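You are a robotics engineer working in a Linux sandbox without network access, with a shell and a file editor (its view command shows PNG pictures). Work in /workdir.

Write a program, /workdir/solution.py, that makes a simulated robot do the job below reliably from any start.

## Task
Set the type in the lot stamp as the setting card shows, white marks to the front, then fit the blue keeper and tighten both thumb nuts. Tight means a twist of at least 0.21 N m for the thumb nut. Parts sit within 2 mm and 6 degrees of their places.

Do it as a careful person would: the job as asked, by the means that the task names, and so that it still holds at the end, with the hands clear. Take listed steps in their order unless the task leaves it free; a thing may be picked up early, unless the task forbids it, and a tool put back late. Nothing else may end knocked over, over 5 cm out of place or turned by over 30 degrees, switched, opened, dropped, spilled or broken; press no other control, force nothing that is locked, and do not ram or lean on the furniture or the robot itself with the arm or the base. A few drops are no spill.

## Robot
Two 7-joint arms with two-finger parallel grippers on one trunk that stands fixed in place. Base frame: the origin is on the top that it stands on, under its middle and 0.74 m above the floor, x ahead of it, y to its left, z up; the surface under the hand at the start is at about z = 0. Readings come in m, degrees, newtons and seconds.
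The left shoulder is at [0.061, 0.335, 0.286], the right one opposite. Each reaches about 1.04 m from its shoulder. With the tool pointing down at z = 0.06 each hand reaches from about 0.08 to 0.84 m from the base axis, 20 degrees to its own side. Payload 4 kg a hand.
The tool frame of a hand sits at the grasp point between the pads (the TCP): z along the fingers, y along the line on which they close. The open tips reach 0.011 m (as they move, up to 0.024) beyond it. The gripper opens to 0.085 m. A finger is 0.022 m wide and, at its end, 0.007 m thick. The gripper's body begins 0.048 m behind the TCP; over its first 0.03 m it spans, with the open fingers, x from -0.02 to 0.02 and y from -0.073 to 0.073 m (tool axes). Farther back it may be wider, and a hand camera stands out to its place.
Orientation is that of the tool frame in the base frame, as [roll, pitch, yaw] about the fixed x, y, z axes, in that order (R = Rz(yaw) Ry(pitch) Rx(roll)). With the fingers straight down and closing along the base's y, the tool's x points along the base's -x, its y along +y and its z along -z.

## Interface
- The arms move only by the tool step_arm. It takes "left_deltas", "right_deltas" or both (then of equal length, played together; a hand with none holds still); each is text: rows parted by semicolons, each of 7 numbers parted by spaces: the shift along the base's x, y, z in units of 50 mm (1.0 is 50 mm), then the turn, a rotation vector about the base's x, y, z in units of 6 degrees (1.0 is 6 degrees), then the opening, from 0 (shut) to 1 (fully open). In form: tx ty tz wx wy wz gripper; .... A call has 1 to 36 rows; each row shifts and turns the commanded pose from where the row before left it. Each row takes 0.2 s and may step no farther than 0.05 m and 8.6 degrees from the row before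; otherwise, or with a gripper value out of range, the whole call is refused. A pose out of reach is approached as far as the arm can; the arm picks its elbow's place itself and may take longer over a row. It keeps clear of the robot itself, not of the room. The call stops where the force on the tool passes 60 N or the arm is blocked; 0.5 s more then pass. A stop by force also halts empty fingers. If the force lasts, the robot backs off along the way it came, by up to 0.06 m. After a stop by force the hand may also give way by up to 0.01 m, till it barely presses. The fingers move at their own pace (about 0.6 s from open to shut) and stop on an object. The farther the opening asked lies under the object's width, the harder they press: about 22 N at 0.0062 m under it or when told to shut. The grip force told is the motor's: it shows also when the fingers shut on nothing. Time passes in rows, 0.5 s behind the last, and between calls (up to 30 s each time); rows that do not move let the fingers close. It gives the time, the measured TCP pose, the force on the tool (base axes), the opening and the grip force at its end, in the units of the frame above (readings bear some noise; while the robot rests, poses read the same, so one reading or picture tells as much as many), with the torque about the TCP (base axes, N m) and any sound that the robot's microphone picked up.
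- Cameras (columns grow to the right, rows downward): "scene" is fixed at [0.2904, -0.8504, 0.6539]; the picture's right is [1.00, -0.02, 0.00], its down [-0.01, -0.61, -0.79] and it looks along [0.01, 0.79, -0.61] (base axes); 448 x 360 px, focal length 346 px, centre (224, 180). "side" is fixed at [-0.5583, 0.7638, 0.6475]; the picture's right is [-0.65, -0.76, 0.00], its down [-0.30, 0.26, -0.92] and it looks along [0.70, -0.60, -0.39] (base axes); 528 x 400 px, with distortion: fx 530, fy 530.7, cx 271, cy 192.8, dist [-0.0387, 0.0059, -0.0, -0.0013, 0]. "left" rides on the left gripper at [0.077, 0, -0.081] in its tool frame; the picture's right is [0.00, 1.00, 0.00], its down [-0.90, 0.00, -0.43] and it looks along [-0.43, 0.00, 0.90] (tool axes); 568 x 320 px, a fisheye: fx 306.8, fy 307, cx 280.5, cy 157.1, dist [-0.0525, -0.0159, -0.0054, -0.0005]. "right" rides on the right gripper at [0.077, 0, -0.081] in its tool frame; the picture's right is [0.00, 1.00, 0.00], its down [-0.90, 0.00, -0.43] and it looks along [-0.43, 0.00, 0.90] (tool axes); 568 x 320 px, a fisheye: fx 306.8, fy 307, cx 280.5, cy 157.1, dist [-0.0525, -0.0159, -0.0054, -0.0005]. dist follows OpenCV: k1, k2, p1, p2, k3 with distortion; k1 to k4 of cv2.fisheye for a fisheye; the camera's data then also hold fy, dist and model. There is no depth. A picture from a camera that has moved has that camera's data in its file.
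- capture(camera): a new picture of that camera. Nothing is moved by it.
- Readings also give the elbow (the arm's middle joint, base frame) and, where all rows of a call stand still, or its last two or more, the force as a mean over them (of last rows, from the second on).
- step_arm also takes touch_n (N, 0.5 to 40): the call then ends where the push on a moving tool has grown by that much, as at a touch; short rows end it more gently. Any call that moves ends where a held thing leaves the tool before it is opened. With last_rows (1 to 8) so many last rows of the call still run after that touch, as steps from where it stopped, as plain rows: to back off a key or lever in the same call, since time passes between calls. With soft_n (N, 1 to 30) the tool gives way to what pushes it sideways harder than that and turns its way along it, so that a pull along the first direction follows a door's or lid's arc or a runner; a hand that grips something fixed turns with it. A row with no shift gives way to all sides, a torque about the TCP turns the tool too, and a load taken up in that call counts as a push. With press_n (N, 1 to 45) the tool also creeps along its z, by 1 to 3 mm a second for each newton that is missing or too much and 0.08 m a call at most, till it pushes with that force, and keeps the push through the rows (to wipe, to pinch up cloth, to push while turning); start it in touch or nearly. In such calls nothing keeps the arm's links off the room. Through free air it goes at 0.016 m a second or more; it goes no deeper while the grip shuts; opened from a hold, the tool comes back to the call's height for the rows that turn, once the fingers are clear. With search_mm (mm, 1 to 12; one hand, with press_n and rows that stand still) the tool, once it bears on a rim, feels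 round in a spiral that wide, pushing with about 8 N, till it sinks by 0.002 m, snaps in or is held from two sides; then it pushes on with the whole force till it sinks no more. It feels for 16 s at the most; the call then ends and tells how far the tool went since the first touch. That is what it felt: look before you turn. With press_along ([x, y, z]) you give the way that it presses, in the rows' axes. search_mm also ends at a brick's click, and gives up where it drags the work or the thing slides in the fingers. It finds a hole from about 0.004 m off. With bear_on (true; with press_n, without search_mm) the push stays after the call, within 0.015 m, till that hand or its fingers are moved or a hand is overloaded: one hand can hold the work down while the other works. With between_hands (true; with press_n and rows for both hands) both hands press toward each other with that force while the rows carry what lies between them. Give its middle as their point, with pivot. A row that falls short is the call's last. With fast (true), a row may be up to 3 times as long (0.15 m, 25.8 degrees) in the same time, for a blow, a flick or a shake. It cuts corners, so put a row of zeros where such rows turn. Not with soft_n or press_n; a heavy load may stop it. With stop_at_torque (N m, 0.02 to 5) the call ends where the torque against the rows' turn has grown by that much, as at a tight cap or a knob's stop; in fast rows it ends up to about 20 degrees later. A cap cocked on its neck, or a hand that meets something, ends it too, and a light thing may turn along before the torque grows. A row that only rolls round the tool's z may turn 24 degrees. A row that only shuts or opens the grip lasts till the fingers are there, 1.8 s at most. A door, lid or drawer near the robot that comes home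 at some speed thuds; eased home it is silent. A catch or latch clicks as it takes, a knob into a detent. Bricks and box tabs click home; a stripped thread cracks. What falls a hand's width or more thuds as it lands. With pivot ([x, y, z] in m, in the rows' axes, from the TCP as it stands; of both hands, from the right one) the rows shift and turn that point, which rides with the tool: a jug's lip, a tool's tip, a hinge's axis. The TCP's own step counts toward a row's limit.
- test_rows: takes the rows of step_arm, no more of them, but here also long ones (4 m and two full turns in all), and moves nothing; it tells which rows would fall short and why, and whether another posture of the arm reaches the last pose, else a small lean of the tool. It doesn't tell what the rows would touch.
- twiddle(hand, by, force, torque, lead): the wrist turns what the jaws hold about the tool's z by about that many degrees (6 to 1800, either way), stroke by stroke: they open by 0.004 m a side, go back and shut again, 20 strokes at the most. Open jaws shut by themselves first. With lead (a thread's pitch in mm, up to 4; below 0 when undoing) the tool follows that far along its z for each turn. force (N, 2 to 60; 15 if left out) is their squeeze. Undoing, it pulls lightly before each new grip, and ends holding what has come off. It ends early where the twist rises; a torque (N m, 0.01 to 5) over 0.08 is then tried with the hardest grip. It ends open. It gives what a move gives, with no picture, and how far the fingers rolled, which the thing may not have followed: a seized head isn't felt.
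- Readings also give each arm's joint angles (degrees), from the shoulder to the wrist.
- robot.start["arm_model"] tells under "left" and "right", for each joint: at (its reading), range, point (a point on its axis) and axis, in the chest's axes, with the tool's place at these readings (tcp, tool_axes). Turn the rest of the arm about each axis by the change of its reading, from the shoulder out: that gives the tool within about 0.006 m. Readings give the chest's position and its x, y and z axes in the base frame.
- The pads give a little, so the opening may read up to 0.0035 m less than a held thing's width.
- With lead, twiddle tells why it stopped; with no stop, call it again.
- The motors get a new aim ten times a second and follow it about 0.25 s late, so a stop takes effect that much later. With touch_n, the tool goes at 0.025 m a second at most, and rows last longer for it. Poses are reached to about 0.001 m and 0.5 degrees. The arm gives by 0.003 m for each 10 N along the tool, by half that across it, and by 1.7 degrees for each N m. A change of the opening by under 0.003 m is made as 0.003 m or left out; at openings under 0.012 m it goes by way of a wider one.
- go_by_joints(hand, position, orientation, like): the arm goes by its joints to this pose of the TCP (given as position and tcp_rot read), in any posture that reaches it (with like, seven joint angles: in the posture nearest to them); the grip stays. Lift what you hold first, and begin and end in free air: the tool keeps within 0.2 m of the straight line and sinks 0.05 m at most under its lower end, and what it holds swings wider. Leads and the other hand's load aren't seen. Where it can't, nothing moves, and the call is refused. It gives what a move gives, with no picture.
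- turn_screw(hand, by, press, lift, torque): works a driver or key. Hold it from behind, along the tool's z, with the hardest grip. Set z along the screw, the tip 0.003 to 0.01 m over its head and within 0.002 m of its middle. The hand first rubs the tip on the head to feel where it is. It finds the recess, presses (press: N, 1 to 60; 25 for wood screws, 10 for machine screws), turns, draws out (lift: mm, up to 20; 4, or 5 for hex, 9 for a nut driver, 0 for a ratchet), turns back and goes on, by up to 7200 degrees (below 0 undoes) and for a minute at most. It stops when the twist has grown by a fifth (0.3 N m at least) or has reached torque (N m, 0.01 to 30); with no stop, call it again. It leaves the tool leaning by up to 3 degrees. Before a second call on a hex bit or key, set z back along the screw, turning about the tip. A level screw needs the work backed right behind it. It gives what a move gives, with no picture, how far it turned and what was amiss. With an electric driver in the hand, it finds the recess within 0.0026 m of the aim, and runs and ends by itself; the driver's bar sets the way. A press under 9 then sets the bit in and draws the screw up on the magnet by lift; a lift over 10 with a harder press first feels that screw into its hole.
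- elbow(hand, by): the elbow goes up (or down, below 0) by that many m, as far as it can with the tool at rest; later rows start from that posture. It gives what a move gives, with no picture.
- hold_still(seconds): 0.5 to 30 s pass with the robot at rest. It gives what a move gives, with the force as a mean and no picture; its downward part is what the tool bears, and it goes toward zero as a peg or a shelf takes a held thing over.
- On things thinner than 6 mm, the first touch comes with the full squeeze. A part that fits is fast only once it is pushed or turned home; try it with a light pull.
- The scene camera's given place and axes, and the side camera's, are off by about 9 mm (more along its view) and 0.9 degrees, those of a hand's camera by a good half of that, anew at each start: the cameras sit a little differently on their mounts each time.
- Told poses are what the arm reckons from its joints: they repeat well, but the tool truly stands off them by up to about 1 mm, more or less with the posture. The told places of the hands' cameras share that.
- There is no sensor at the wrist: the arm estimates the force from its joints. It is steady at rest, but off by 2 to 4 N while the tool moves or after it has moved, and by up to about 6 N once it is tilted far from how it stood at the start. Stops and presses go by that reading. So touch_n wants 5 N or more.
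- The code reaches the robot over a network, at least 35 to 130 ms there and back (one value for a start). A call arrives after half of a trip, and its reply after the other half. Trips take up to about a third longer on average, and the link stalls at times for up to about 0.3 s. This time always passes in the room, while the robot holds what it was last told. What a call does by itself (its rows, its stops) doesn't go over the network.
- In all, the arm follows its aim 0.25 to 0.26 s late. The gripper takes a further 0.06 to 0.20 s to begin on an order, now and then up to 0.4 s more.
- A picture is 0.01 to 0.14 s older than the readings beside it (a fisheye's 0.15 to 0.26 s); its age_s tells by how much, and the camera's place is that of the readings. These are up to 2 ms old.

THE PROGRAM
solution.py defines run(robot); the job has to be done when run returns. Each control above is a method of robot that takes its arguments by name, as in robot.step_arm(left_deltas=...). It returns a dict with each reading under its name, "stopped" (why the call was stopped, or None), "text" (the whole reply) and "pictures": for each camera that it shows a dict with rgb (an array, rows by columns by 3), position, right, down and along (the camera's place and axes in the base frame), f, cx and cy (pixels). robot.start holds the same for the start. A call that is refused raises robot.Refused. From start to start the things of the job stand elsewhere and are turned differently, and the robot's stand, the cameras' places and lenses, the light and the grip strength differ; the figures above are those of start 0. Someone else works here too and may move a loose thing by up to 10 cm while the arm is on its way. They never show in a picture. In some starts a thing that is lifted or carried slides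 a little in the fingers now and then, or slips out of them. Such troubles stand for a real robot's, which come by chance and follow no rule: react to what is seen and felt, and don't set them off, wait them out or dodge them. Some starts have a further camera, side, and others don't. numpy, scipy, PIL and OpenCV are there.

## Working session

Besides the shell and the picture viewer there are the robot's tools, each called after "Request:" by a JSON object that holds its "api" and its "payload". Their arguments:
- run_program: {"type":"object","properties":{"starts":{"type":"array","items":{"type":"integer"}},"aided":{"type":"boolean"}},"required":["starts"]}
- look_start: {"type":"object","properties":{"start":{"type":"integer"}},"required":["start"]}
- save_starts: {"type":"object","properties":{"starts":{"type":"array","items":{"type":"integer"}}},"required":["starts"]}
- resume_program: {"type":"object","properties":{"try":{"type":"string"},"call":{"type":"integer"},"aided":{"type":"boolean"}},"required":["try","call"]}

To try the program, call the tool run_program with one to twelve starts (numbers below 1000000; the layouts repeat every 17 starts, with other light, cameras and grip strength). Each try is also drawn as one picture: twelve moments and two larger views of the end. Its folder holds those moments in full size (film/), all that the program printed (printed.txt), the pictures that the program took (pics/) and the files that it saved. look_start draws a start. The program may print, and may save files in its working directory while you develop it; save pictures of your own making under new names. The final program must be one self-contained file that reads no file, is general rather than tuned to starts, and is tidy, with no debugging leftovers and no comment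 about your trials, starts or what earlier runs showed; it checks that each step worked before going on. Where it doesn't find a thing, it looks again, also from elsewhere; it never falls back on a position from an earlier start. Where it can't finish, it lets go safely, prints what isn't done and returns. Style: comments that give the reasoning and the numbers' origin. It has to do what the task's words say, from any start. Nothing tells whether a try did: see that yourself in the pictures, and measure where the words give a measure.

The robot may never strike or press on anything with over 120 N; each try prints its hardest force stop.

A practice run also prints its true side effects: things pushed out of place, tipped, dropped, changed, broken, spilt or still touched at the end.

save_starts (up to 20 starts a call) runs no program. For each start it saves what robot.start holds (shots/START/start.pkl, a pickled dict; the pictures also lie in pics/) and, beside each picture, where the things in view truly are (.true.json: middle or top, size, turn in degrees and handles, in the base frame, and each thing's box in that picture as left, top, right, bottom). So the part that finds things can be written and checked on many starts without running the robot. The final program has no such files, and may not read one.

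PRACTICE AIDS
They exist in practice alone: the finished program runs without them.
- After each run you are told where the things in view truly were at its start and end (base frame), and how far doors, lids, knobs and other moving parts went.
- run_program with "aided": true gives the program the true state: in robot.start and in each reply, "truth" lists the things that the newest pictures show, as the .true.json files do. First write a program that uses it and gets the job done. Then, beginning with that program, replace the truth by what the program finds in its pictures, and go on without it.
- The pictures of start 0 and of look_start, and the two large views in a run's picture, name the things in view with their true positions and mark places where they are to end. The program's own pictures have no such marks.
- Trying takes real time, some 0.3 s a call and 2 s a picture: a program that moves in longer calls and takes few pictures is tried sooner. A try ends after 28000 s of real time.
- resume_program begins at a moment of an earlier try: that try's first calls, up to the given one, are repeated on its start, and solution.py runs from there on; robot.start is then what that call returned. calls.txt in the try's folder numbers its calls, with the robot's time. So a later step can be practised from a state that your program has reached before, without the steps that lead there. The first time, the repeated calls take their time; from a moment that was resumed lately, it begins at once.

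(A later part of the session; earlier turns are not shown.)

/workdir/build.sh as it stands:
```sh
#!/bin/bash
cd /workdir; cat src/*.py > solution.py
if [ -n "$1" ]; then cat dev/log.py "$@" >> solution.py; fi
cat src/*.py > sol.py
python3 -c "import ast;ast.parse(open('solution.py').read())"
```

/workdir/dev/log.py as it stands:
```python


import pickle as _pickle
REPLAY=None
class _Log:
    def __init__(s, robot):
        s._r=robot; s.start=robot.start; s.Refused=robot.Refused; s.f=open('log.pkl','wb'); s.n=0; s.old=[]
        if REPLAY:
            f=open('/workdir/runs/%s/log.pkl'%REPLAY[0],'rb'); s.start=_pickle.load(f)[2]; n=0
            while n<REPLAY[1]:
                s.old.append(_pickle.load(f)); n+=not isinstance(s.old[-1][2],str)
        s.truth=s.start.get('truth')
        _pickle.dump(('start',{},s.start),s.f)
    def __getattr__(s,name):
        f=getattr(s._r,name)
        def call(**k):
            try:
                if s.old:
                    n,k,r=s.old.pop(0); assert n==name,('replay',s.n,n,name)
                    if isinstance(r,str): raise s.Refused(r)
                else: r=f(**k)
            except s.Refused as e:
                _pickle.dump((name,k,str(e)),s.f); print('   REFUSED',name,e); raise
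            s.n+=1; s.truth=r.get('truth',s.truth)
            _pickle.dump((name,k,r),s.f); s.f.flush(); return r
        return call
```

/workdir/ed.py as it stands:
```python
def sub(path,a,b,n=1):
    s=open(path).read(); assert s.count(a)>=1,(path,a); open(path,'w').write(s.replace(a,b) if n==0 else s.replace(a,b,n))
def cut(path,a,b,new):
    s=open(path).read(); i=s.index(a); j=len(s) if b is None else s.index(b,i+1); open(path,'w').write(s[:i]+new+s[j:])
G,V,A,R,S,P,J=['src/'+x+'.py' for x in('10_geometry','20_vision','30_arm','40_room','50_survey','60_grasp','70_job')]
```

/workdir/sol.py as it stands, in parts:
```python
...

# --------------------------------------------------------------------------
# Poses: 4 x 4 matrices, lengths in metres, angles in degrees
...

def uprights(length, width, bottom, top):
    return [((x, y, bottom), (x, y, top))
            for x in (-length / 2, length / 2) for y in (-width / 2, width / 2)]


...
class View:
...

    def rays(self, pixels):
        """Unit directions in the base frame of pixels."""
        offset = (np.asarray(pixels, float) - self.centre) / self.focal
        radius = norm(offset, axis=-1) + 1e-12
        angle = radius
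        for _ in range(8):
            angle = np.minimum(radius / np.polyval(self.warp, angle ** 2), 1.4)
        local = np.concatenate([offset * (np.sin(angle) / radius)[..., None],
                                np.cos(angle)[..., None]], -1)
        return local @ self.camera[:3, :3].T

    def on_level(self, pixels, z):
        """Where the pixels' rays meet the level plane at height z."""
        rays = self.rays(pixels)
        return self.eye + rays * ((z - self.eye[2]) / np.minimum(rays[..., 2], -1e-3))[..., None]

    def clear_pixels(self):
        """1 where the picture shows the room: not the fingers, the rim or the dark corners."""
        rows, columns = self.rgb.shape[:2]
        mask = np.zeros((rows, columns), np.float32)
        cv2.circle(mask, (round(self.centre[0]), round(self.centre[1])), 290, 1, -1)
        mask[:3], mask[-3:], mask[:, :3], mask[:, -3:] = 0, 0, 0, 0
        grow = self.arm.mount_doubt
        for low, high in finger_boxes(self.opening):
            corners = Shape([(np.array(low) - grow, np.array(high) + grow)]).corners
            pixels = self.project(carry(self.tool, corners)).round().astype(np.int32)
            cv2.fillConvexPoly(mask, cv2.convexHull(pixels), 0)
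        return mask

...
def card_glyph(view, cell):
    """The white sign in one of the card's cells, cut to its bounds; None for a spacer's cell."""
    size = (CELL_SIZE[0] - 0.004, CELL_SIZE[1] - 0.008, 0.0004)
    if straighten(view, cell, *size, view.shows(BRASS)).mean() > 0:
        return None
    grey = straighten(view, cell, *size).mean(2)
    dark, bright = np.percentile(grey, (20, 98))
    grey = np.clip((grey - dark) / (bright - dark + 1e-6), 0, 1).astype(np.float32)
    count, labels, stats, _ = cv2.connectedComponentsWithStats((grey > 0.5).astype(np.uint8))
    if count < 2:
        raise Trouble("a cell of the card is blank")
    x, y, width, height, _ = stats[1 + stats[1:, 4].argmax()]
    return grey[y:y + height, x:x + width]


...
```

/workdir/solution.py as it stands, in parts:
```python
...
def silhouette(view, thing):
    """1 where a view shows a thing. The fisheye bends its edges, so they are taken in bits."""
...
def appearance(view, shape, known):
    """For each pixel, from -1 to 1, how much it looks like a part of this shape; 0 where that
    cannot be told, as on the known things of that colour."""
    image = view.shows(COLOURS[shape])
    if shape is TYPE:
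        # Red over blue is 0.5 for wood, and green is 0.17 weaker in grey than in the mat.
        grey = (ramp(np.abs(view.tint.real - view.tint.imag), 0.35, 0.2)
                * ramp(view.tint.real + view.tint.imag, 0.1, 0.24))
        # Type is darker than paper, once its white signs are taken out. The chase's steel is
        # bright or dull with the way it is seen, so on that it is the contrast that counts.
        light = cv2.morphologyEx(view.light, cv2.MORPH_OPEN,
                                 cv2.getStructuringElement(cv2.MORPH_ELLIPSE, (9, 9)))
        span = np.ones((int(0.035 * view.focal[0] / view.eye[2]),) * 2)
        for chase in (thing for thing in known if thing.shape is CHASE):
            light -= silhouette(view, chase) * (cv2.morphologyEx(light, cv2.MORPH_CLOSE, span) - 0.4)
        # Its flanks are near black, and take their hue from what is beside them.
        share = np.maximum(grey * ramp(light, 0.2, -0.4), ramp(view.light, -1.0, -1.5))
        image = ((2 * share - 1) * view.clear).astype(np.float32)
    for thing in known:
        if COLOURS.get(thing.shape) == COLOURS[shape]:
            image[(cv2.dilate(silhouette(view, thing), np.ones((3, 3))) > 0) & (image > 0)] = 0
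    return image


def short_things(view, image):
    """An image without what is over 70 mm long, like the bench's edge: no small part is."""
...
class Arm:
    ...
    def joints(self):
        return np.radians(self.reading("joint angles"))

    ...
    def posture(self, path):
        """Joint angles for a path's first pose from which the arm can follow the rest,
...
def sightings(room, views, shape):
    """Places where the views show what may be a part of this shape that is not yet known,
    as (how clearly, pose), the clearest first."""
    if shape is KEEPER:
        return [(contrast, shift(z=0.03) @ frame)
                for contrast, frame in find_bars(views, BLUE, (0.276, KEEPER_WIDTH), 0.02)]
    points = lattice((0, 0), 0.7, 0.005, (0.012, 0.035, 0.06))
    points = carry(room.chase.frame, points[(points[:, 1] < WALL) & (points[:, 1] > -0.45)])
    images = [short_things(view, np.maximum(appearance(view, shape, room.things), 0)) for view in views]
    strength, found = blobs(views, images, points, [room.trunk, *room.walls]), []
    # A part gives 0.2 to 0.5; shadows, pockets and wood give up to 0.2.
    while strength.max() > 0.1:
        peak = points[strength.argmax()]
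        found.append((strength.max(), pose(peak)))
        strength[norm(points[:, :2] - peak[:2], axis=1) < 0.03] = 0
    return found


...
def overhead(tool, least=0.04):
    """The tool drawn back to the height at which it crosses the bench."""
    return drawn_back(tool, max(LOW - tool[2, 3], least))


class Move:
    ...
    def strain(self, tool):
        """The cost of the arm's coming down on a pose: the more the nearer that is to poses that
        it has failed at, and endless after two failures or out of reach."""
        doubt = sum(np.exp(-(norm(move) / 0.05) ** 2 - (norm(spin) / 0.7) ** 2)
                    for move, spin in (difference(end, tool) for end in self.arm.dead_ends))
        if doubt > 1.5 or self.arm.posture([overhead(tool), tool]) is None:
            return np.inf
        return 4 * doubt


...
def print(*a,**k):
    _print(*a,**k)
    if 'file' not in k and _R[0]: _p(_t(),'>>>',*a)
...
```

```bash
cd /workdir; cat > e.py <<'E'
from ed import *
sub(P,'''        if doubt > 1.5 or self.arm.posture([overhead(tool), tool]) is None:
            return np.inf
        return 4 * doubt
''','''        joints = None if doubt > 1.5 else self.arm.posture([overhead(tool), tool])
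        if joints is None:
            return np.inf
        # To bend backward the wrist must pass through straight, where few ways lead.
        return 4 * doubt + 5 * (joints[5] < 0)
''')
sub(V,'''            light -= silhouette(view, chase) * (cv2.morphologyEx(light, cv2.MORPH_CLOSE, span) - 0.4)
''','''            steel = cv2.morphologyEx(light, cv2.MORPH_CLOSE, span)
            light -= silhouette(view, chase) * (steel - 0.4)
''')
sub(S,'''    images = [short_things(view, np.maximum(appearance(view, shape, room.things), 0)) for view in views]
''','''    images = [short_things(view, np.maximum(appearance(view, shape, room.things), 0))
              for view in views]
''')
E
python3 e.py; ./build.sh; cat > lint.py <<'E'
import ast,re,sys,collections
s=open('solution.py').read(); t=ast.parse(s)
for i,l in enumerate(s.split('\n'),1):
    if len(l)>100 or l!=l.rstrip(): print('line',i,len(l),l.strip()[:60])
used=collections.Counter(n.id for n in ast.walk(t) if isinstance(n,ast.Name) and isinstance(n.ctx,ast.Load))
attrs=collections.Counter(n.attr for n in ast.walk(t) if isinstance(n,ast.Attribute) and isinstance(n.ctx,ast.Load))
for n in ast.walk(t):
    if isinstance(n,(ast.FunctionDef,ast.ClassDef)) and not used[n.name] and not attrs[n.name] and n.name not in('run','__init__'): print('unused def',n.name)
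    if isinstance(n,ast.Attribute) and isinstance(n.ctx,ast.Store) and not attrs[n.attr]: print('unused attr',n.attr)
    if isinstance(n,(ast.Import,ast.ImportFrom)):
        for a in n.names:
            if not used[(a.asname or a.name)]: print('unused import',a.name)
    if isinstance(n,ast.FunctionDef):
        ld={x.id for x in ast.walk(n) if isinstance(x,ast.Name) and isinstance(x.ctx,ast.Load)}
        st={x.id for x in ast.walk(n) if isinstance(x,ast.Name) and isinstance(x.ctx,ast.Store)}|{a.arg for a in n.args.args}
        for x in st-ld-{'_','self'}: print('unused local',n.name,x)
tops=set()
for n in t.body:
    if isinstance(n,(ast.FunctionDef,ast.ClassDef)): tops.add(n.name)
    if isinstance(n,ast.Assign):
        for x in ast.walk(n):
            if isinstance(x,ast.Name) and isinstance(x.ctx,ast.Store) and x.id.isupper():
                tops.add(x.id)
                if not used[x.id]: print('unused const',x.id)
for n in ast.walk(t):
    if isinstance(n,ast.FunctionDef):
        st={x.id for x in ast.walk(n) if isinstance(x,ast.Name) and isinstance(x.ctx,ast.Store)}|{a.arg for a in n.args.args}
        if st&tops: print('shadows',n.name,st&tops)
print(len(s.split('\n')),'lines')
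E
python3 lint.py
```

```text
unused def uprights
unused local match cover
unused local card_glyph labels
unused def on_level
2470 lines
```

```bash
cd /workdir; cat > e.py <<'E'
from ed import *
cut(G,'def uprights(','# ----------','')
cut(V,'    def on_level(','    def clear_pixels(','')
cut(V,'    def rays(','    def clear_pixels(','')
sub(V,'count, labels, stats, _ =','count, _, stats, _ =')
E
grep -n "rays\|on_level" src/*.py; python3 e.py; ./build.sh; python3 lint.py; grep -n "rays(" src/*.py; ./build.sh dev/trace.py
```

```text
src/20_vision.py:56:    def rays(self, pixels):
src/20_vision.py:67:    def on_level(self, pixels, z):
src/20_vision.py:68:        """Where the pixels' rays meet the level plane at height z."""
src/20_vision.py:69:        rays = self.rays(pixels)
src/20_vision.py:70:        return self.eye + rays * ((z - self.eye[2]) / np.minimum(rays[..., 2], -1e-3))[..., None]
src/70_job.py:36:    strays = [thing for thing in room.things if thing.shape in COLOURS and thing not in room.fitted]
src/70_job.py:45:        frame, support = max((fit_chase(room, guess, view, strays) for guess in guesses),
unused local match cover
2449 lines
```

Request:
{"api": "run_program", "payload": {"starts": [41,42,43,44,45,46,47,48,49,50,51,52]}}

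```text
start 41: the program ran to its end; ended at 1245 s after 554 calls; force stops 0; side effects: none; picture: runs/049_start41/film.png
truly, at the start (base frame, m): letter p type middle [0.405, -0.288, 0.027], turned -90.0 degrees; figure seven type middle [0.405, 0.354, 0.027], turned -90.0 degrees; brass spacer middle [0.218, -0.293, 0.017], turned -141.0 degrees; figure two type middle [0.295, 0.312, 0.027], turned -90.0 degrees; figure five type middle [0.295, 0.186, 0.027], turned -90.0 degrees; figure four type middle [0.295, 0.228, 0.027], turned -90.0 degrees; figure three type middle [0.295, 0.27, 0.027], turned -90.0 degrees; brass spacer middle [0.257, -0.175, 0.017], turned -28.0 degrees; letter g type middle [0.405, 0.228, 0.027], turned -90.0 degrees; letter r type middle [0.405, -0.33, 0.027], turned -90.0 degrees; letter k type middle [0.405, -0.246, 0.027], turned -90.0 degrees; figure one type middle [0.295, 0.354, 0.027], turned -90.0 degrees; keeper plate middle [0.205, 0.002, 0.004], turned 101.0 degrees; thumb nut middle [0.279, -0.247, 0.008], turned 124.0 degrees; thumb nut middle [0.341, -0.286, 0.008], turned -63.0 degrees; setting card middle [0.564, 0.051, 0.133], turned -96.0 degrees
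truly, at the end (base frame, m): letter p type middle [0.375, -0.123, 0.039], turned -90.0 degrees; figure seven type middle [0.375, -0.106, 0.039], turned -90.0 degrees; brass spacer middle [0.375, -0.004, 0.037], turned 91.0 degrees; figure two type middle [0.375, -0.072, 0.039], turned -90.0 degrees; figure five type middle [0.375, -0.055, 0.039], turned -90.0 degrees; figure four type middle [0.375, -0.038, 0.039], turned -90.0 degrees; figure three type middle [0.375, -0.021, 0.039], turned -90.0 degrees; brass spacer middle [0.375, -0.089, 0.037], turned -90.0 degrees; letter g type middle [0.375, 0.013, 0.039], turned -90.0 degrees; letter r type middle [0.375, 0.03, 0.039], turned -90.0 degrees; letter k type middle [0.375, 0.047, 0.039], turned -90.0 degrees; figure one type middle [0.375, 0.064, 0.039], turned -90.0 degrees; keeper plate middle [0.375, -0.03, 0.05], turned -90.0 degrees; thumb nut middle [0.375, -0.152, 0.062], turned 6.0 degrees; thumb nut middle [0.375, 0.092, 0.062], turned 178.0 degrees; type chase middle [0.375, -0.03, 0.033], turned -90.0 degrees
The stamp is set, the keeper is on and both nuts are tight.

start 42: the program ran to its end; ended at 1368 s after 574 calls; force stops 0; side effects: none; picture: runs/049_start42/film.png
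truly, at the start (base frame, m): letter p type middle [0.405, -0.288, 0.027], turned -90.0 degrees; figure seven type middle [0.405, 0.354, 0.027], turned -90.0 degrees; brass spacer middle [0.534, -0.437, 0.017], turned -90.0 degrees; figure two type middle [0.295, 0.312, 0.027], turned -90.0 degrees; figure five type middle [0.295, 0.186, 0.027], turned -90.0 degrees; figure four type middle [0.295, 0.228, 0.027], turned -90.0 degrees; figure three type middle [0.295, 0.27, 0.027], turned -90.0 degrees; brass spacer middle [0.368, -0.213, 0.017], turned 92.0 degrees; letter g type middle [0.405, 0.228, 0.027], turned -90.0 degrees; letter r type middle [0.405, -0.33, 0.027], turned -90.0 degrees; letter k type middle [0.405, -0.246, 0.027], turned -90.0 degrees; figure one type middle [0.295, 0.354, 0.027], turned -90.0 degrees; keeper plate middle [0.24, -0.065, 0.004], turned -98.0 degrees; thumb nut middle [0.311, -0.262, 0.008], turned -87.0 degrees; thumb nut middle [0.242, -0.276, 0.008], turned -39.0 degrees; letter j type middle [0.405, 0.186, 0.027], turned -90.0 degrees
truly, at the end (base frame, m): letter p type middle [0.375, -0.124, 0.039], turned -90.0 degrees; figure seven type middle [0.375, -0.107, 0.039], turned -90.0 degrees; brass spacer middle [0.375, -0.089, 0.037], turned 90.0 degrees; figure two type middle [0.375, -0.073, 0.039], turned -90.0 degrees; figure five type middle [0.375, -0.055, 0.039], turned -90.0 degrees; figure four type middle [0.375, -0.038, 0.039], turned -90.0 degrees; figure three type middle [0.375, -0.021, 0.039], turned -90.0 degrees; brass spacer middle [0.375, -0.005, 0.037], turned -90.0 degrees; letter g type middle [0.375, 0.013, 0.039], turned -90.0 degrees; letter r type middle [0.375, 0.03, 0.039], turned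 -90.0 degrees; letter k type middle [0.375, 0.047, 0.039], turned -90.0 degrees; figure one type middle [0.375, 0.064, 0.039], turned -90.0 degrees; keeper plate middle [0.375, -0.03, 0.05], turned 90.0 degrees; thumb nut middle [0.375, 0.092, 0.062], turned 160.0 degrees; thumb nut middle [0.375, -0.152, 0.062], turned -144.0 degrees; type chase middle [0.375, -0.03, 0.033], turned -90.0 degrees
The stamp is set, the keeper is on and both nuts are tight.

start 43: the program ran to its end; ended at 1405 s after 627 calls; force stops 0; side effects: none; picture: runs/049_start43/film.png
truly, at the start (base frame, m): letter p type middle [0.405, -0.238, 0.027], turned -90.0 degrees; figure seven type middle [0.405, 0.404, 0.027], turned -90.0 degrees; brass spacer middle [0.443, 0.013, 0.017], turned 113.0 degrees; figure two type middle [0.295, 0.362, 0.027], turned -90.0 degrees; figure five type middle [0.295, 0.236, 0.027], turned -90.0 degrees; figure four type middle [0.295, 0.278, 0.027], turned -90.0 degrees; figure three type middle [0.295, 0.32, 0.027], turned -90.0 degrees; brass spacer middle [0.284, -0.151, 0.017], turned 125.0 degrees; letter g type middle [0.405, 0.278, 0.027], turned -90.0 degrees; letter r type middle [0.405, -0.28, 0.027], turned -90.0 degrees; letter k type middle [0.405, -0.196, 0.027], turned -90.0 degrees; figure one type middle [0.295, 0.404, 0.027], turned -90.0 degrees; keeper plate middle [0.207, 0.044, 0.004], turned -70.0 degrees; thumb nut middle [0.234, -0.191, 0.008], turned -114.0 degrees; thumb nut middle [0.264, -0.269, 0.008], turned -61.0 degrees; setting card middle [0.619, -0.093, 0.133], turned -94.0 degrees
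truly, at the end (base frame, m): letter p type middle [0.375, -0.073, 0.039], turned -89.0 degrees; figure seven type middle [0.375, -0.056, 0.039], turned -90.0 degrees; brass spacer middle [0.375, 0.046, 0.037], turned 90.0 degrees; figure two type middle [0.375, -0.022, 0.039], turned -90.0 degrees; figure five type middle [0.375, -0.005, 0.039], turned -90.0 degrees; figure four type middle [0.375, 0.012, 0.039], turned -90.0 degrees; figure three type middle [0.375, 0.029, 0.039], turned -89.0 degrees; brass spacer middle [0.375, -0.039, 0.037], turned 90.0 degrees; letter g type middle [0.375, 0.063, 0.039], turned -90.0 degrees; letter r type middle [0.375, 0.08, 0.039], turned -90.0 degrees; letter k type middle [0.375, 0.097, 0.039], turned -90.0 degrees; figure one type middle [0.374, 0.114, 0.039], turned -90.0 degrees; keeper plate middle [0.375, 0.02, 0.05], turned 90.0 degrees; thumb nut middle [0.375, 0.142, 0.062], turned 136.0 degrees; thumb nut middle [0.375, -0.102, 0.062], turned 78.0 degrees; type chase middle [0.375, 0.02, 0.033], turned -90.0 degrees
Trying again for the right thumb nut: the thumb nut has slipped out of the fingers.
The stamp is set, the keeper is on and both nuts are tight.

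start 44: the program ran to its end; ended at 1596 s after 696 calls; force stops 0; side effects: none; picture: runs/049_start44/film.png
truly, at the start (base frame, m): letter p type middle [0.224, -0.066, 0.027], turned -135.0 degrees; figure seven type middle [0.678, 0.388, 0.027], turned -135.0 degrees; brass spacer middle [0.09, -0.063, 0.017], turned -131.0 degrees; figure two type middle [0.571, 0.436, 0.027], turned -135.0 degrees; figure five type middle [0.482, 0.347, 0.027], turned -135.0 degrees; figure four type middle [0.511, 0.377, 0.027], turned -135.0 degrees; figure three type middle [0.541, 0.406, 0.027], turned -135.0 degrees; brass spacer middle [0.12, -0.08, 0.01], turned 40.0 degrees; letter g type middle [0.589, 0.299, 0.027], turned -135.0 degrees; letter r type middle [0.194, -0.096, 0.027], turned -135.0 degrees; letter k type middle [0.254, -0.036, 0.027], turned -135.0 degrees; figure one type middle [0.6, 0.466, 0.027], turned -135.0 degrees; keeper plate middle [0.268, 0.386, 0.004], turned 9.0 degrees; thumb nut middle [0.211, 0.074, 0.008], turned -155.0 degrees; thumb nut middle [0.123, 0.069, 0.008], turned 55.0 degrees; setting card middle [0.49, -0.034, 0.133], turned -131.0 degrees
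truly, at the end (base frame, m): letter p type middle [0.319, 0.072, 0.039], turned -135.0 degrees; figure seven type middle [0.331, 0.084, 0.039], turned -135.0 degrees; brass spacer middle [0.404, 0.156, 0.037], turned -135.0 degrees; figure two type middle [0.355, 0.108, 0.039], turned -135.0 degrees; figure five type middle [0.367, 0.12, 0.039], turned -136.0 degrees; figure four type middle [0.379, 0.132, 0.039], turned -134.0 degrees; figure three type middle [0.391, 0.144, 0.039], turned -135.0 degrees; brass spacer middle [0.343, 0.096, 0.037], turned 44.0 degrees; letter g type middle [0.416, 0.168, 0.039], turned -135.0 degrees; letter r type middle [0.428, 0.18, 0.039], turned -135.0 degrees; letter k type middle [0.44, 0.192, 0.039], turned -135.0 degrees; figure one type middle [0.452, 0.204, 0.039], turned -135.0 degrees; keeper plate middle [0.386, 0.138, 0.05], turned -135.0 degrees; thumb nut middle [0.299, 0.052, 0.062], turned 47.0 degrees; thumb nut middle [0.472, 0.224, 0.062], turned -104.0 degrees; type chase middle [0.385, 0.138, 0.033], turned -135.0 degrees
Trying again for pocket 9: the piece of type has slipped.
Trying again for pocket 10: the fingers did not close on the spacer.
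Trying again for pocket 11: the piece of type has slipped.
The stamp is set, the keeper is on and both nuts are tight.

start 45: the program ran to its end; ended at 1521 s after 630 calls; force stops 0; side effects: none; picture: runs/049_start45/film.png
truly, at the start (base frame, m): letter p type middle [0.405, -0.388, 0.027], turned -90.0 degrees; figure seven type middle [0.405, 0.254, 0.027], turned -90.0 degrees; brass spacer middle [0.264, -0.25, 0.014], turned -167.0 degrees; figure two type middle [0.295, 0.212, 0.027], turned -90.0 degrees; figure five type middle [0.295, 0.086, 0.027], turned -90.0 degrees; figure four type middle [0.295, 0.128, 0.027], turned -90.0 degrees; figure three type middle [0.295, 0.17, 0.027], turned -90.0 degrees; brass spacer middle [0.455, -0.308, 0.017], turned -28.0 degrees; letter g type middle [0.405, 0.128, 0.027], turned -90.0 degrees; letter r type middle [0.405, -0.43, 0.027], turned -90.0 degrees; letter k type middle [0.405, -0.346, 0.027], turned -90.0 degrees; figure one type middle [0.295, 0.254, 0.027], turned -90.0 degrees; keeper plate middle [0.257, -0.187, 0.004], turned -78.0 degrees; thumb nut middle [0.171, -0.243, 0.008], turned -98.0 degrees; thumb nut middle [0.207, -0.43, 0.008], turned -86.0 degrees; setting card middle [0.589, -0.101, 0.133], turned -92.0 degrees
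truly, at the end (base frame, m): letter p type middle [0.375, -0.223, 0.039], turned -90.0 degrees; figure seven type middle [0.375, -0.206, 0.039], turned -89.0 degrees; brass spacer middle [0.375, -0.105, 0.037], turned 90.0 degrees; figure two type middle [0.375, -0.173, 0.039], turned -90.0 degrees; figure five type middle [0.375, -0.155, 0.039], turned -90.0 degrees; figure four type middle [0.375, -0.139, 0.039], turned -90.0 degrees; figure three type middle [0.375, -0.122, 0.039], turned -90.0 degrees; brass spacer middle [0.375, -0.19, 0.037], turned 90.0 degrees; letter g type middle [0.375, -0.087, 0.039], turned -90.0 degrees; letter r type middle [0.375, -0.07, 0.039], turned -90.0 degrees; letter k type middle [0.375, -0.053, 0.039], turned -90.0 degrees; figure one type middle [0.375, -0.036, 0.039], turned -90.0 degrees; keeper plate middle [0.374, -0.13, 0.05], turned 90.0 degrees; thumb nut middle [0.375, -0.008, 0.062], turned 144.0 degrees; thumb nut middle [0.375, -0.252, 0.062], turned 159.0 degrees; type chase middle [0.375, -0.13, 0.033], turned -90.0 degrees
The stamp is set, the keeper is on and both nuts are tight.

start 46: the program ran to its end; ended at 1933 s after 867 calls; force stops 0; side effects: none; picture: runs/049_start46/film.png
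truly, at the start (base frame, m): letter p type middle [0.355, -0.388, 0.027], turned -90.0 degrees; figure seven type middle [0.355, 0.254, 0.027], turned -90.0 degrees; brass spacer middle [0.448, -0.362, 0.017], turned -30.0 degrees; figure two type middle [0.245, 0.212, 0.027], turned -90.0 degrees; figure five type middle [0.245, 0.086, 0.027], turned -90.0 degrees; figure four type middle [0.245, 0.128, 0.027], turned -90.0 degrees; figure three type middle [0.245, 0.17, 0.027], turned -90.0 degrees; brass spacer middle [0.289, -0.546, 0.017], turned 105.0 degrees; letter g type middle [0.355, 0.128, 0.027], turned -90.0 degrees; letter r type middle [0.355, -0.43, 0.027], turned -90.0 degrees; letter k type middle [0.355, -0.346, 0.027], turned -90.0 degrees; figure one type middle [0.245, 0.254, 0.027], turned -90.0 degrees; keeper plate middle [0.165, -0.11, 0.004], turned -71.0 degrees; thumb nut middle [0.141, -0.287, 0.008], turned -118.0 degrees; thumb nut middle [0.217, -0.463, 0.008], turned -82.0 degrees; setting card middle [0.569, -0.12, 0.133], turned -93.0 degrees
truly, at the end (base frame, m): letter p type middle [0.325, -0.223, 0.039], turned -90.0 degrees; figure seven type middle [0.325, -0.206, 0.039], turned -90.0 degrees; figure two type middle [0.325, -0.173, 0.039], turned -90.0 degrees; figure five type middle [0.325, -0.155, 0.039], turned -90.0 degrees; figure four type middle [0.325, -0.139, 0.039], turned -90.0 degrees; figure three type middle [0.325, -0.122, 0.039], turned -90.0 degrees; brass spacer middle [0.325, -0.189, 0.037], turned 90.0 degrees; letter g type middle [0.325, -0.088, 0.039], turned -90.0 degrees; letter r type middle [0.325, -0.071, 0.039], turned -90.0 degrees; letter k type middle [0.325, -0.054, 0.039],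 turned -90.0 degrees; figure one type middle [0.325, -0.036, 0.039], turned -90.0 degrees; keeper plate middle [0.325, -0.129, 0.05], turned 90.0 degrees; thumb nut middle [0.325, -0.008, 0.062], turned -176.0 degrees; thumb nut middle [0.325, -0.252, 0.062], turned -41.0 degrees; type chase middle [0.325, -0.13, 0.033], turned -90.0 degrees; setting card middle [0.569, -0.12, 0.133], turned -93.0 degrees
Trying again for pocket 2: the piece of type has slipped.
Trying again for the left thumb nut: the thumb nut has slipped out of the fingers.
Trying again for the right thumb nut: the thumb nut has slipped out of the fingers.
Trying again for the right thumb nut: the thumb nut has slipped out of the fingers.
Trying again for the right thumb nut: the thumb nut is not in its place.
The stamp is set, the keeper is on and both nuts are tight.

start 47: the program ran to its end; ended at 1360 s after 581 calls; force stops 0; side effects: none; picture: runs/049_start47/film.png
truly, at the start (base frame, m): letter p type middle [0.405, -0.388, 0.027], turned -90.0 degrees; figure seven type middle [0.405, 0.254, 0.027], turned -90.0 degrees; brass spacer middle [0.568, -0.451, 0.017], turned 98.0 degrees; figure two type middle [0.295, 0.212, 0.027], turned -90.0 degrees; figure five type middle [0.295, 0.086, 0.027], turned -90.0 degrees; figure four type middle [0.295, 0.128, 0.027], turned -90.0 degrees; figure three type middle [0.295, 0.17, 0.027], turned -90.0 degrees; brass spacer middle [0.494, -0.364, 0.017], turned -160.0 degrees; letter g type middle [0.405, 0.128, 0.027], turned -90.0 degrees; letter r type middle [0.405, -0.43, 0.027], turned -90.0 degrees; letter k type middle [0.405, -0.346, 0.027], turned -90.0 degrees; figure one type middle [0.295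, 0.254, 0.027], turned -90.0 degrees; keeper plate middle [0.164, -0.148, 0.004], turned -46.0 degrees; thumb nut middle [0.28, -0.293, 0.008], turned -86.0 degrees; thumb nut middle [0.323, -0.485, 0.008], turned 126.0 degrees; letter j type middle [0.405, 0.086, 0.027], turned -90.0 degrees
truly, at the end (base frame, m): letter p type middle [0.375, -0.223, 0.039], turned -90.0 degrees; figure seven type middle [0.375, -0.206, 0.039], turned -90.0 degrees; brass spacer middle [0.375, -0.189, 0.037], turned -90.0 degrees; figure two type middle [0.375, -0.172, 0.039], turned -90.0 degrees; figure five type middle [0.375, -0.155, 0.039], turned -90.0 degrees; figure four type middle [0.375, -0.138, 0.039], turned -90.0 degrees; figure three type middle [0.375, -0.121, 0.039], turned -90.0 degrees; brass spacer middle [0.375, -0.104, 0.037], turned -90.0 degrees; letter g type middle [0.375, -0.087, 0.039], turned -90.0 degrees; letter r type middle [0.375, -0.07, 0.039], turned -90.0 degrees; letter k type middle [0.375, -0.053, 0.039], turned -90.0 degrees; figure one type middle [0.375, -0.036, 0.039], turned -90.0 degrees; keeper plate middle [0.375, -0.13, 0.05], turned 90.0 degrees; thumb nut middle [0.375, -0.008, 0.062], turned 160.0 degrees; thumb nut middle [0.375, -0.252, 0.062], turned 10.0 degrees; type chase middle [0.375, -0.13, 0.033], turned -90.0 degrees
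The stamp is set, the keeper is on and both nuts are tight.

start 48: the program ran to its end; ended at 1453 s after 858 calls; force stops 0; side effects: none; picture: runs/049_start48/film.png
truly, at the start (base frame, m): letter p type middle [0.405, -0.288, 0.027], turned -90.0 degrees; figure seven type middle [0.405, 0.354, 0.027], turned -90.0 degrees; brass spacer middle [0.237, -0.438, 0.017], turned -35.0 degrees; figure two type middle [0.295, 0.312, 0.027], turned -90.0 degrees; figure five type middle [0.295, 0.186, 0.027], turned -90.0 degrees; figure four type middle [0.295, 0.228, 0.027], turned -90.0 degrees; figure three type middle [0.295, 0.27, 0.027], turned -90.0 degrees; brass spacer middle [0.282, -0.07, 0.017], turned -8.0 degrees; letter g type middle [0.405, 0.228, 0.027], turned -90.0 degrees; letter r type middle [0.405, -0.33, 0.027], turned -90.0 degrees; letter k type middle [0.405, -0.246, 0.027], turned -90.0 degrees; figure one type middle [0.295, 0.354, 0.027], turned -90.0 degrees; keeper plate middle [0.186, 0.062, 0.004], turned -81.0 degrees; thumb nut middle [0.295, -0.182, 0.008], turned 19.0 degrees; thumb nut middle [0.16, -0.265, 0.008], turned -158.0 degrees; letter j type middle [0.405, 0.186, 0.027], turned -90.0 degrees
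truly, at the end (base frame, m): letter p type middle [0.375, -0.123, 0.039], turned -90.0 degrees; figure seven type middle [0.375, -0.106, 0.039], turned -90.0 degrees; brass spacer middle [0.375, -0.089, 0.037], turned -90.0 degrees; figure two type middle [0.375, -0.072, 0.039], turned -90.0 degrees; figure five type middle [0.375, -0.055, 0.039], turned -90.0 degrees; figure four type middle [0.375, -0.038, 0.039], turned -90.0 degrees; figure three type middle [0.375, -0.021, 0.039], turned -90.0 degrees; brass spacer middle [0.375, -0.004, 0.037], turned 90.0 degrees; letter g type middle [0.375, 0.013, 0.039], turned -90.0 degrees; letter r type middle [0.375, 0.03, 0.039], turned -90.0 degrees; letter k type middle [0.375, 0.047, 0.039], turned -89.0 degrees; figure one type middle [0.375, 0.064, 0.039], turned -90.0 degrees; keeper plate middle [0.141, 0.026, 0.004], turned -81.0 degrees; thumb nut middle [0.295, -0.182, 0.008], turned 19.0 degrees; thumb nut middle [0.16, -0.265, 0.008], turned -158.0 degrees; type chase middle [0.375, -0.03, 0.033], turned -90.0 degrees
Trying again for the keeper: the fingers met something at the keeper.
Trying again for the keeper: there is no way to take the keeper.
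Trying again for the keeper: there is no way to take the keeper.
Trying again for the keeper: there is no way to take the keeper.
Trying again for the keeper: there is no way to take the keeper.
Trying again for the keeper: there is no way to take the keeper.
Trying again for the keeper: there is no way to take the keeper.
Trying again for the keeper: there is no way to take the keeper.
Trying again for the keeper: there is no way to take the keeper.
Trying again for the keeper: there is no way to take the keeper.
Trying again for the keeper: there is no way to take the keeper.
Trying again for the keeper: there is no way to take the keeper.
Trying again for the keeper: there is no way to take the keeper.
Trying again for the keeper: there is no way to take the keeper.
Trying again for the keeper: there is no way to take the keeper.
Trying again for the keeper: there is no way to take the keeper.
Trying again for the keeper: there is no way to take the keeper.
Trying again for the keeper: there is no way to take the keeper.
Trying again for the keeper: there is no way to take the keeper.
Trying again for the keeper: there is no way to take the keeper.
Trying again for the keeper: there is no way to take the keeper.
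Trying again for the keeper: there is no way to take the keeper.
Trying again for the keeper: there is no way to take the keeper.
Trying again for the keeper: there is no way to take the keeper.
Trying again for the keeper: there is no way to take the keeper.
Trying again for the keeper: there is no way to take the keeper.
Trying again for the keeper: there is no way to take the keeper.
Trying again for the keeper: there is no way to take the keeper.
Trying again for the keeper: there is no way to take the keeper.
Trying again for the keeper: there is no way to take the keeper.
Stopped, because the keeper could not be fitted. Not done: the keeper, the left thumb nut, the right thumb nut.

start 49: the program ran to its end; ended at 1443 s after 597 calls; force stops 0; side effects: none; picture: runs/049_start49/film.png
truly, at the start (base frame, m): letter p type middle [0.405, -0.288, 0.027], turned -90.0 degrees; figure seven type middle [0.405, 0.354, 0.027], turned -90.0 degrees; brass spacer middle [0.214, -0.26, 0.017], turned -127.0 degrees; figure two type middle [0.295, 0.312, 0.027], turned -90.0 degrees; figure five type middle [0.295, 0.186, 0.027], turned -90.0 degrees; figure four type middle [0.295, 0.228, 0.027], turned -90.0 degrees; figure three type middle [0.295, 0.27, 0.027], turned -90.0 degrees; brass spacer middle [0.368, -0.533, 0.017], turned 165.0 degrees; letter g type middle [0.405, 0.228, 0.027], turned -90.0 degrees; letter r type middle [0.405, -0.33, 0.027], turned -90.0 degrees; letter k type middle [0.405, -0.246, 0.027], turned -90.0 degrees; figure one type middle [0.295, 0.354, 0.027], turned -90.0 degrees; keeper plate middle [0.209, -0.014, 0.004], turned 97.0 degrees; thumb nut middle [0.309, -0.23, 0.008], turned -116.0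 degrees; thumb nut middle [0.318, -0.35, 0.008], turned 173.0 degrees; setting card middle [0.59, 0.033, 0.133], turned -100.0 degrees
truly, at the end (base frame, m): letter p type middle [0.375, -0.123, 0.039], turned -90.0 degrees; figure seven type middle [0.375, -0.106, 0.039], turned -90.0 degrees; brass spacer middle [0.375, -0.004, 0.037], turned 90.0 degrees; figure two type middle [0.375, -0.072, 0.039], turned -90.0 degrees; figure five type middle [0.375, -0.055, 0.039], turned -90.0 degrees; figure four type middle [0.375, -0.038, 0.039], turned -90.0 degrees; figure three type middle [0.375, -0.021, 0.039], turned -90.0 degrees; brass spacer middle [0.375, -0.089, 0.037], turned 90.0 degrees; letter g type middle [0.375, 0.013, 0.039], turned -90.0 degrees; letter r type middle [0.375, 0.03, 0.039], turned -90.0 degrees; letter k type middle [0.375, 0.047, 0.039], turned -90.0 degrees; figure one type middle [0.375, 0.064, 0.039], turned -90.0 degrees; keeper plate middle [0.376, -0.03, 0.05], turned -90.0 degrees; thumb nut middle [0.375, 0.092, 0.062], turned 136.0 degrees; thumb nut middle [0.375, -0.152, 0.062], turned 60.0 degrees; type chase middle [0.375, -0.03, 0.033], turned -90.0 degrees
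The stamp is set, the keeper is on and both nuts are tight.

start 50: the program ran to its end; ended at 1392 s after 586 calls; force stops 0; side effects: none; picture: runs/049_start50/film.png
truly, at the start (base frame, m): letter p type middle [0.405, -0.388, 0.027], turned -90.0 degrees; figure seven type middle [0.405, 0.254, 0.027], turned -90.0 degrees; brass spacer middle [0.218, -0.386, 0.017], turned 57.0 degrees; figure two type middle [0.295, 0.212, 0.027], turned -90.0 degrees; figure five type middle [0.295, 0.086, 0.027], turned -90.0 degrees; figure four type middle [0.295, 0.128, 0.027], turned -90.0 degrees; figure three type middle [0.295, 0.17, 0.027], turned -90.0 degrees; brass spacer middle [0.435, -0.223, 0.017], turned 155.0 degrees; letter g type middle [0.405, 0.128, 0.027], turned -90.0 degrees; letter r type middle [0.405, -0.43, 0.027], turned -90.0 degrees; letter k type middle [0.405, -0.346, 0.027], turned -90.0 degrees; figure one type middle [0.295, 0.254, 0.027], turned -90.0 degrees; keeper plate middle [0.128, 0.069, 0.004], turned 102.0 degrees; thumb nut middle [0.305, -0.27, 0.008], turned -57.0 degrees; thumb nut middle [0.293, -0.474, 0.008], turned -123.0 degrees; letter j type middle [0.405, 0.086, 0.027], turned -90.0 degrees
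truly, at the end (base frame, m): letter p type middle [0.375, -0.223, 0.039], turned -90.0 degrees; figure seven type middle [0.375, -0.206, 0.039], turned -90.0 degrees; brass spacer middle [0.375, -0.189, 0.037], turned -90.0 degrees; figure two type middle [0.375, -0.172, 0.039], turned -91.0 degrees; figure five type middle [0.375, -0.155, 0.039], turned -90.0 degrees; figure four type middle [0.375, -0.138, 0.039], turned -90.0 degrees; figure three type middle [0.375, -0.121, 0.039], turned -90.0 degrees; brass spacer middle [0.375, -0.104, 0.037], turned -90.0 degrees; letter g type middle [0.375, -0.087, 0.039], turned -90.0 degrees; letter r type middle [0.375, -0.07, 0.039], turned -89.0 degrees; letter k type middle [0.375, -0.053, 0.039], turned -90.0 degrees; figure one type middle [0.375, -0.036, 0.039], turned -90.0 degrees; keeper plate middle [0.375, -0.129, 0.05], turned -90.0 degrees; thumb nut middle [0.375, -0.008, 0.062], turned -177.0 degrees; thumb nut middle [0.375, -0.252, 0.062], turned 129.0 degrees; type chase middle [0.375, -0.13, 0.033], turned -90.0 degrees
The stamp is set, the keeper is on and both nuts are tight.

start 51: the program ran to its end; ended at 1675 s after 719 calls; force stops 0; side effects: none; picture: runs/049_start51/film.png
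truly, at the start (base frame, m): letter p type middle [0.405, -0.288, 0.027], turned -90.0 degrees; figure seven type middle [0.405, 0.354, 0.027], turned -90.0 degrees; brass spacer middle [0.363, -0.493, 0.017], turned 179.0 degrees; figure two type middle [0.295, 0.312, 0.027], turned -90.0 degrees; figure five type middle [0.295, 0.186, 0.027], turned -90.0 degrees; figure four type middle [0.295, 0.228, 0.027], turned -90.0 degrees; figure three type middle [0.295, 0.27, 0.027], turned -90.0 degrees; brass spacer middle [0.261, -0.003, 0.017], turned 4.0 degrees; letter g type middle [0.405, 0.228, 0.027], turned -90.0 degrees; letter r type middle [0.405, -0.33, 0.027], turned -90.0 degrees; letter k type middle [0.405, -0.246, 0.027], turned -90.0 degrees; figure one type middle [0.295, 0.354, 0.027], turned -90.0 degrees; keeper plate middle [0.19, -0.144, 0.004], turned 82.0 degrees; thumb nut middle [0.281, -0.24, 0.008], turned -113.0 degrees; thumb nut middle [0.285, -0.316, 0.008], turned -78.0 degrees; letter j type middle [0.405, 0.186, 0.027], turned -90.0 degrees
truly, at the end (base frame, m): letter p type middle [0.375, -0.123, 0.039], turned -90.0 degrees; figure seven type middle [0.375, -0.106, 0.039], turned -90.0 degrees; brass spacer middle [0.375, -0.089, 0.037], turned 90.0 degrees; figure two type middle [0.375, -0.072, 0.039], turned -90.0 degrees; figure five type middle [0.375, -0.055, 0.039], turned -90.0 degrees; figure four type middle [0.375, -0.038, 0.039], turned -90.0 degrees; figure three type middle [0.375, -0.021, 0.039], turned -90.0 degrees; brass spacer middle [0.375, -0.004, 0.037], turned 90.0 degrees; letter g type middle [0.375, 0.013, 0.039], turned -90.0 degrees; letter r type middle [0.375, 0.03, 0.039], turned -91.0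 degrees; letter k type middle [0.375, 0.047, 0.039], turned -90.0 degrees; figure one type middle [0.375, 0.064, 0.039], turned -90.0 degrees; keeper plate middle [0.375, -0.029, 0.05], turned -90.0 degrees; thumb nut middle [0.375, -0.152, 0.062], turned 139.0 degrees; thumb nut middle [0.375, 0.092, 0.062], turned 174.0 degrees; type chase middle [0.375, -0.03, 0.033], turned -90.0 degrees
Trying again for pocket 8: the piece of type has slipped out of the fingers.
Trying again for pocket 11: the piece of type has slipped out of the fingers.
The stamp is set, the keeper is on and both nuts are tight.

start 52: the program ran to its end; ended at 1408 s after 633 calls; force stops 0; side effects: none; picture: runs/049_start52/film.png
truly, at the start (base frame, m): letter p type middle [0.355, -0.238, 0.027], turned -90.0 degrees; figure seven type middle [0.355, 0.404, 0.027], turned -90.0 degrees; brass spacer middle [0.273, -0.47, 0.017], turned 72.0 degrees; figure two type middle [0.245, 0.362, 0.027], turned -90.0 degrees; figure five type middle [0.245, 0.236, 0.027], turned -90.0 degrees; figure four type middle [0.245, 0.278, 0.027], turned -90.0 degrees; figure three type middle [0.245, 0.32, 0.027], turned -90.0 degrees; brass spacer middle [0.163, -0.267, 0.017], turned -57.0 degrees; letter g type middle [0.355, 0.278, 0.027], turned -90.0 degrees; letter r type middle [0.355, -0.28, 0.027], turned -90.0 degrees; letter k type middle [0.355, -0.196, 0.027], turned -90.0 degrees; figure one type middle [0.245, 0.404, 0.027], turned -90.0 degrees; keeper plate middle [0.142, 0.067, 0.004], turned 72.0 degrees; thumb nut middle [0.183, -0.113, 0.008], turned -79.0 degrees; thumb nut middle [0.231, -0.308, 0.008], turned 155.0 degrees; setting card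 middle [0.555, -0.096, 0.133], turned -91.0 degrees
truly, at the end (base frame, m): letter p type middle [0.325, -0.073, 0.039], turned -90.0 degrees; figure seven type middle [0.325, -0.056, 0.039], turned -90.0 degrees; brass spacer middle [0.325, 0.046, 0.037], turned 90.0 degrees; figure two type middle [0.325, -0.022, 0.039], turned -90.0 degrees; figure five type middle [0.325, -0.006, 0.039], turned -90.0 degrees; figure four type middle [0.325, 0.012, 0.039], turned -90.0 degrees; figure three type middle [0.325, 0.029, 0.039], turned -90.0 degrees; brass spacer middle [0.325, -0.039, 0.037], turned -90.0 degrees; letter g type middle [0.325, 0.063, 0.039], turned -90.0 degrees; letter r type middle [0.325, 0.08, 0.039], turned -90.0 degrees; letter k type middle [0.325, 0.097, 0.039], turned -90.0 degrees; figure one type middle [0.325, 0.114, 0.039], turned -90.0 degrees; keeper plate middle [0.325, 0.02, 0.05], turned -90.0 degrees; thumb nut middle [0.325, 0.142, 0.062], turned 170.0 degrees; thumb nut middle [0.325, -0.102, 0.062], turned 43.0 degrees; type chase middle [0.325, 0.02, 0.033], turned -90.0 degrees
Trying again for pocket 10: the spacer has slipped out of the fingers.
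The stamp is set, the keeper is on and both nuts are tight.
```

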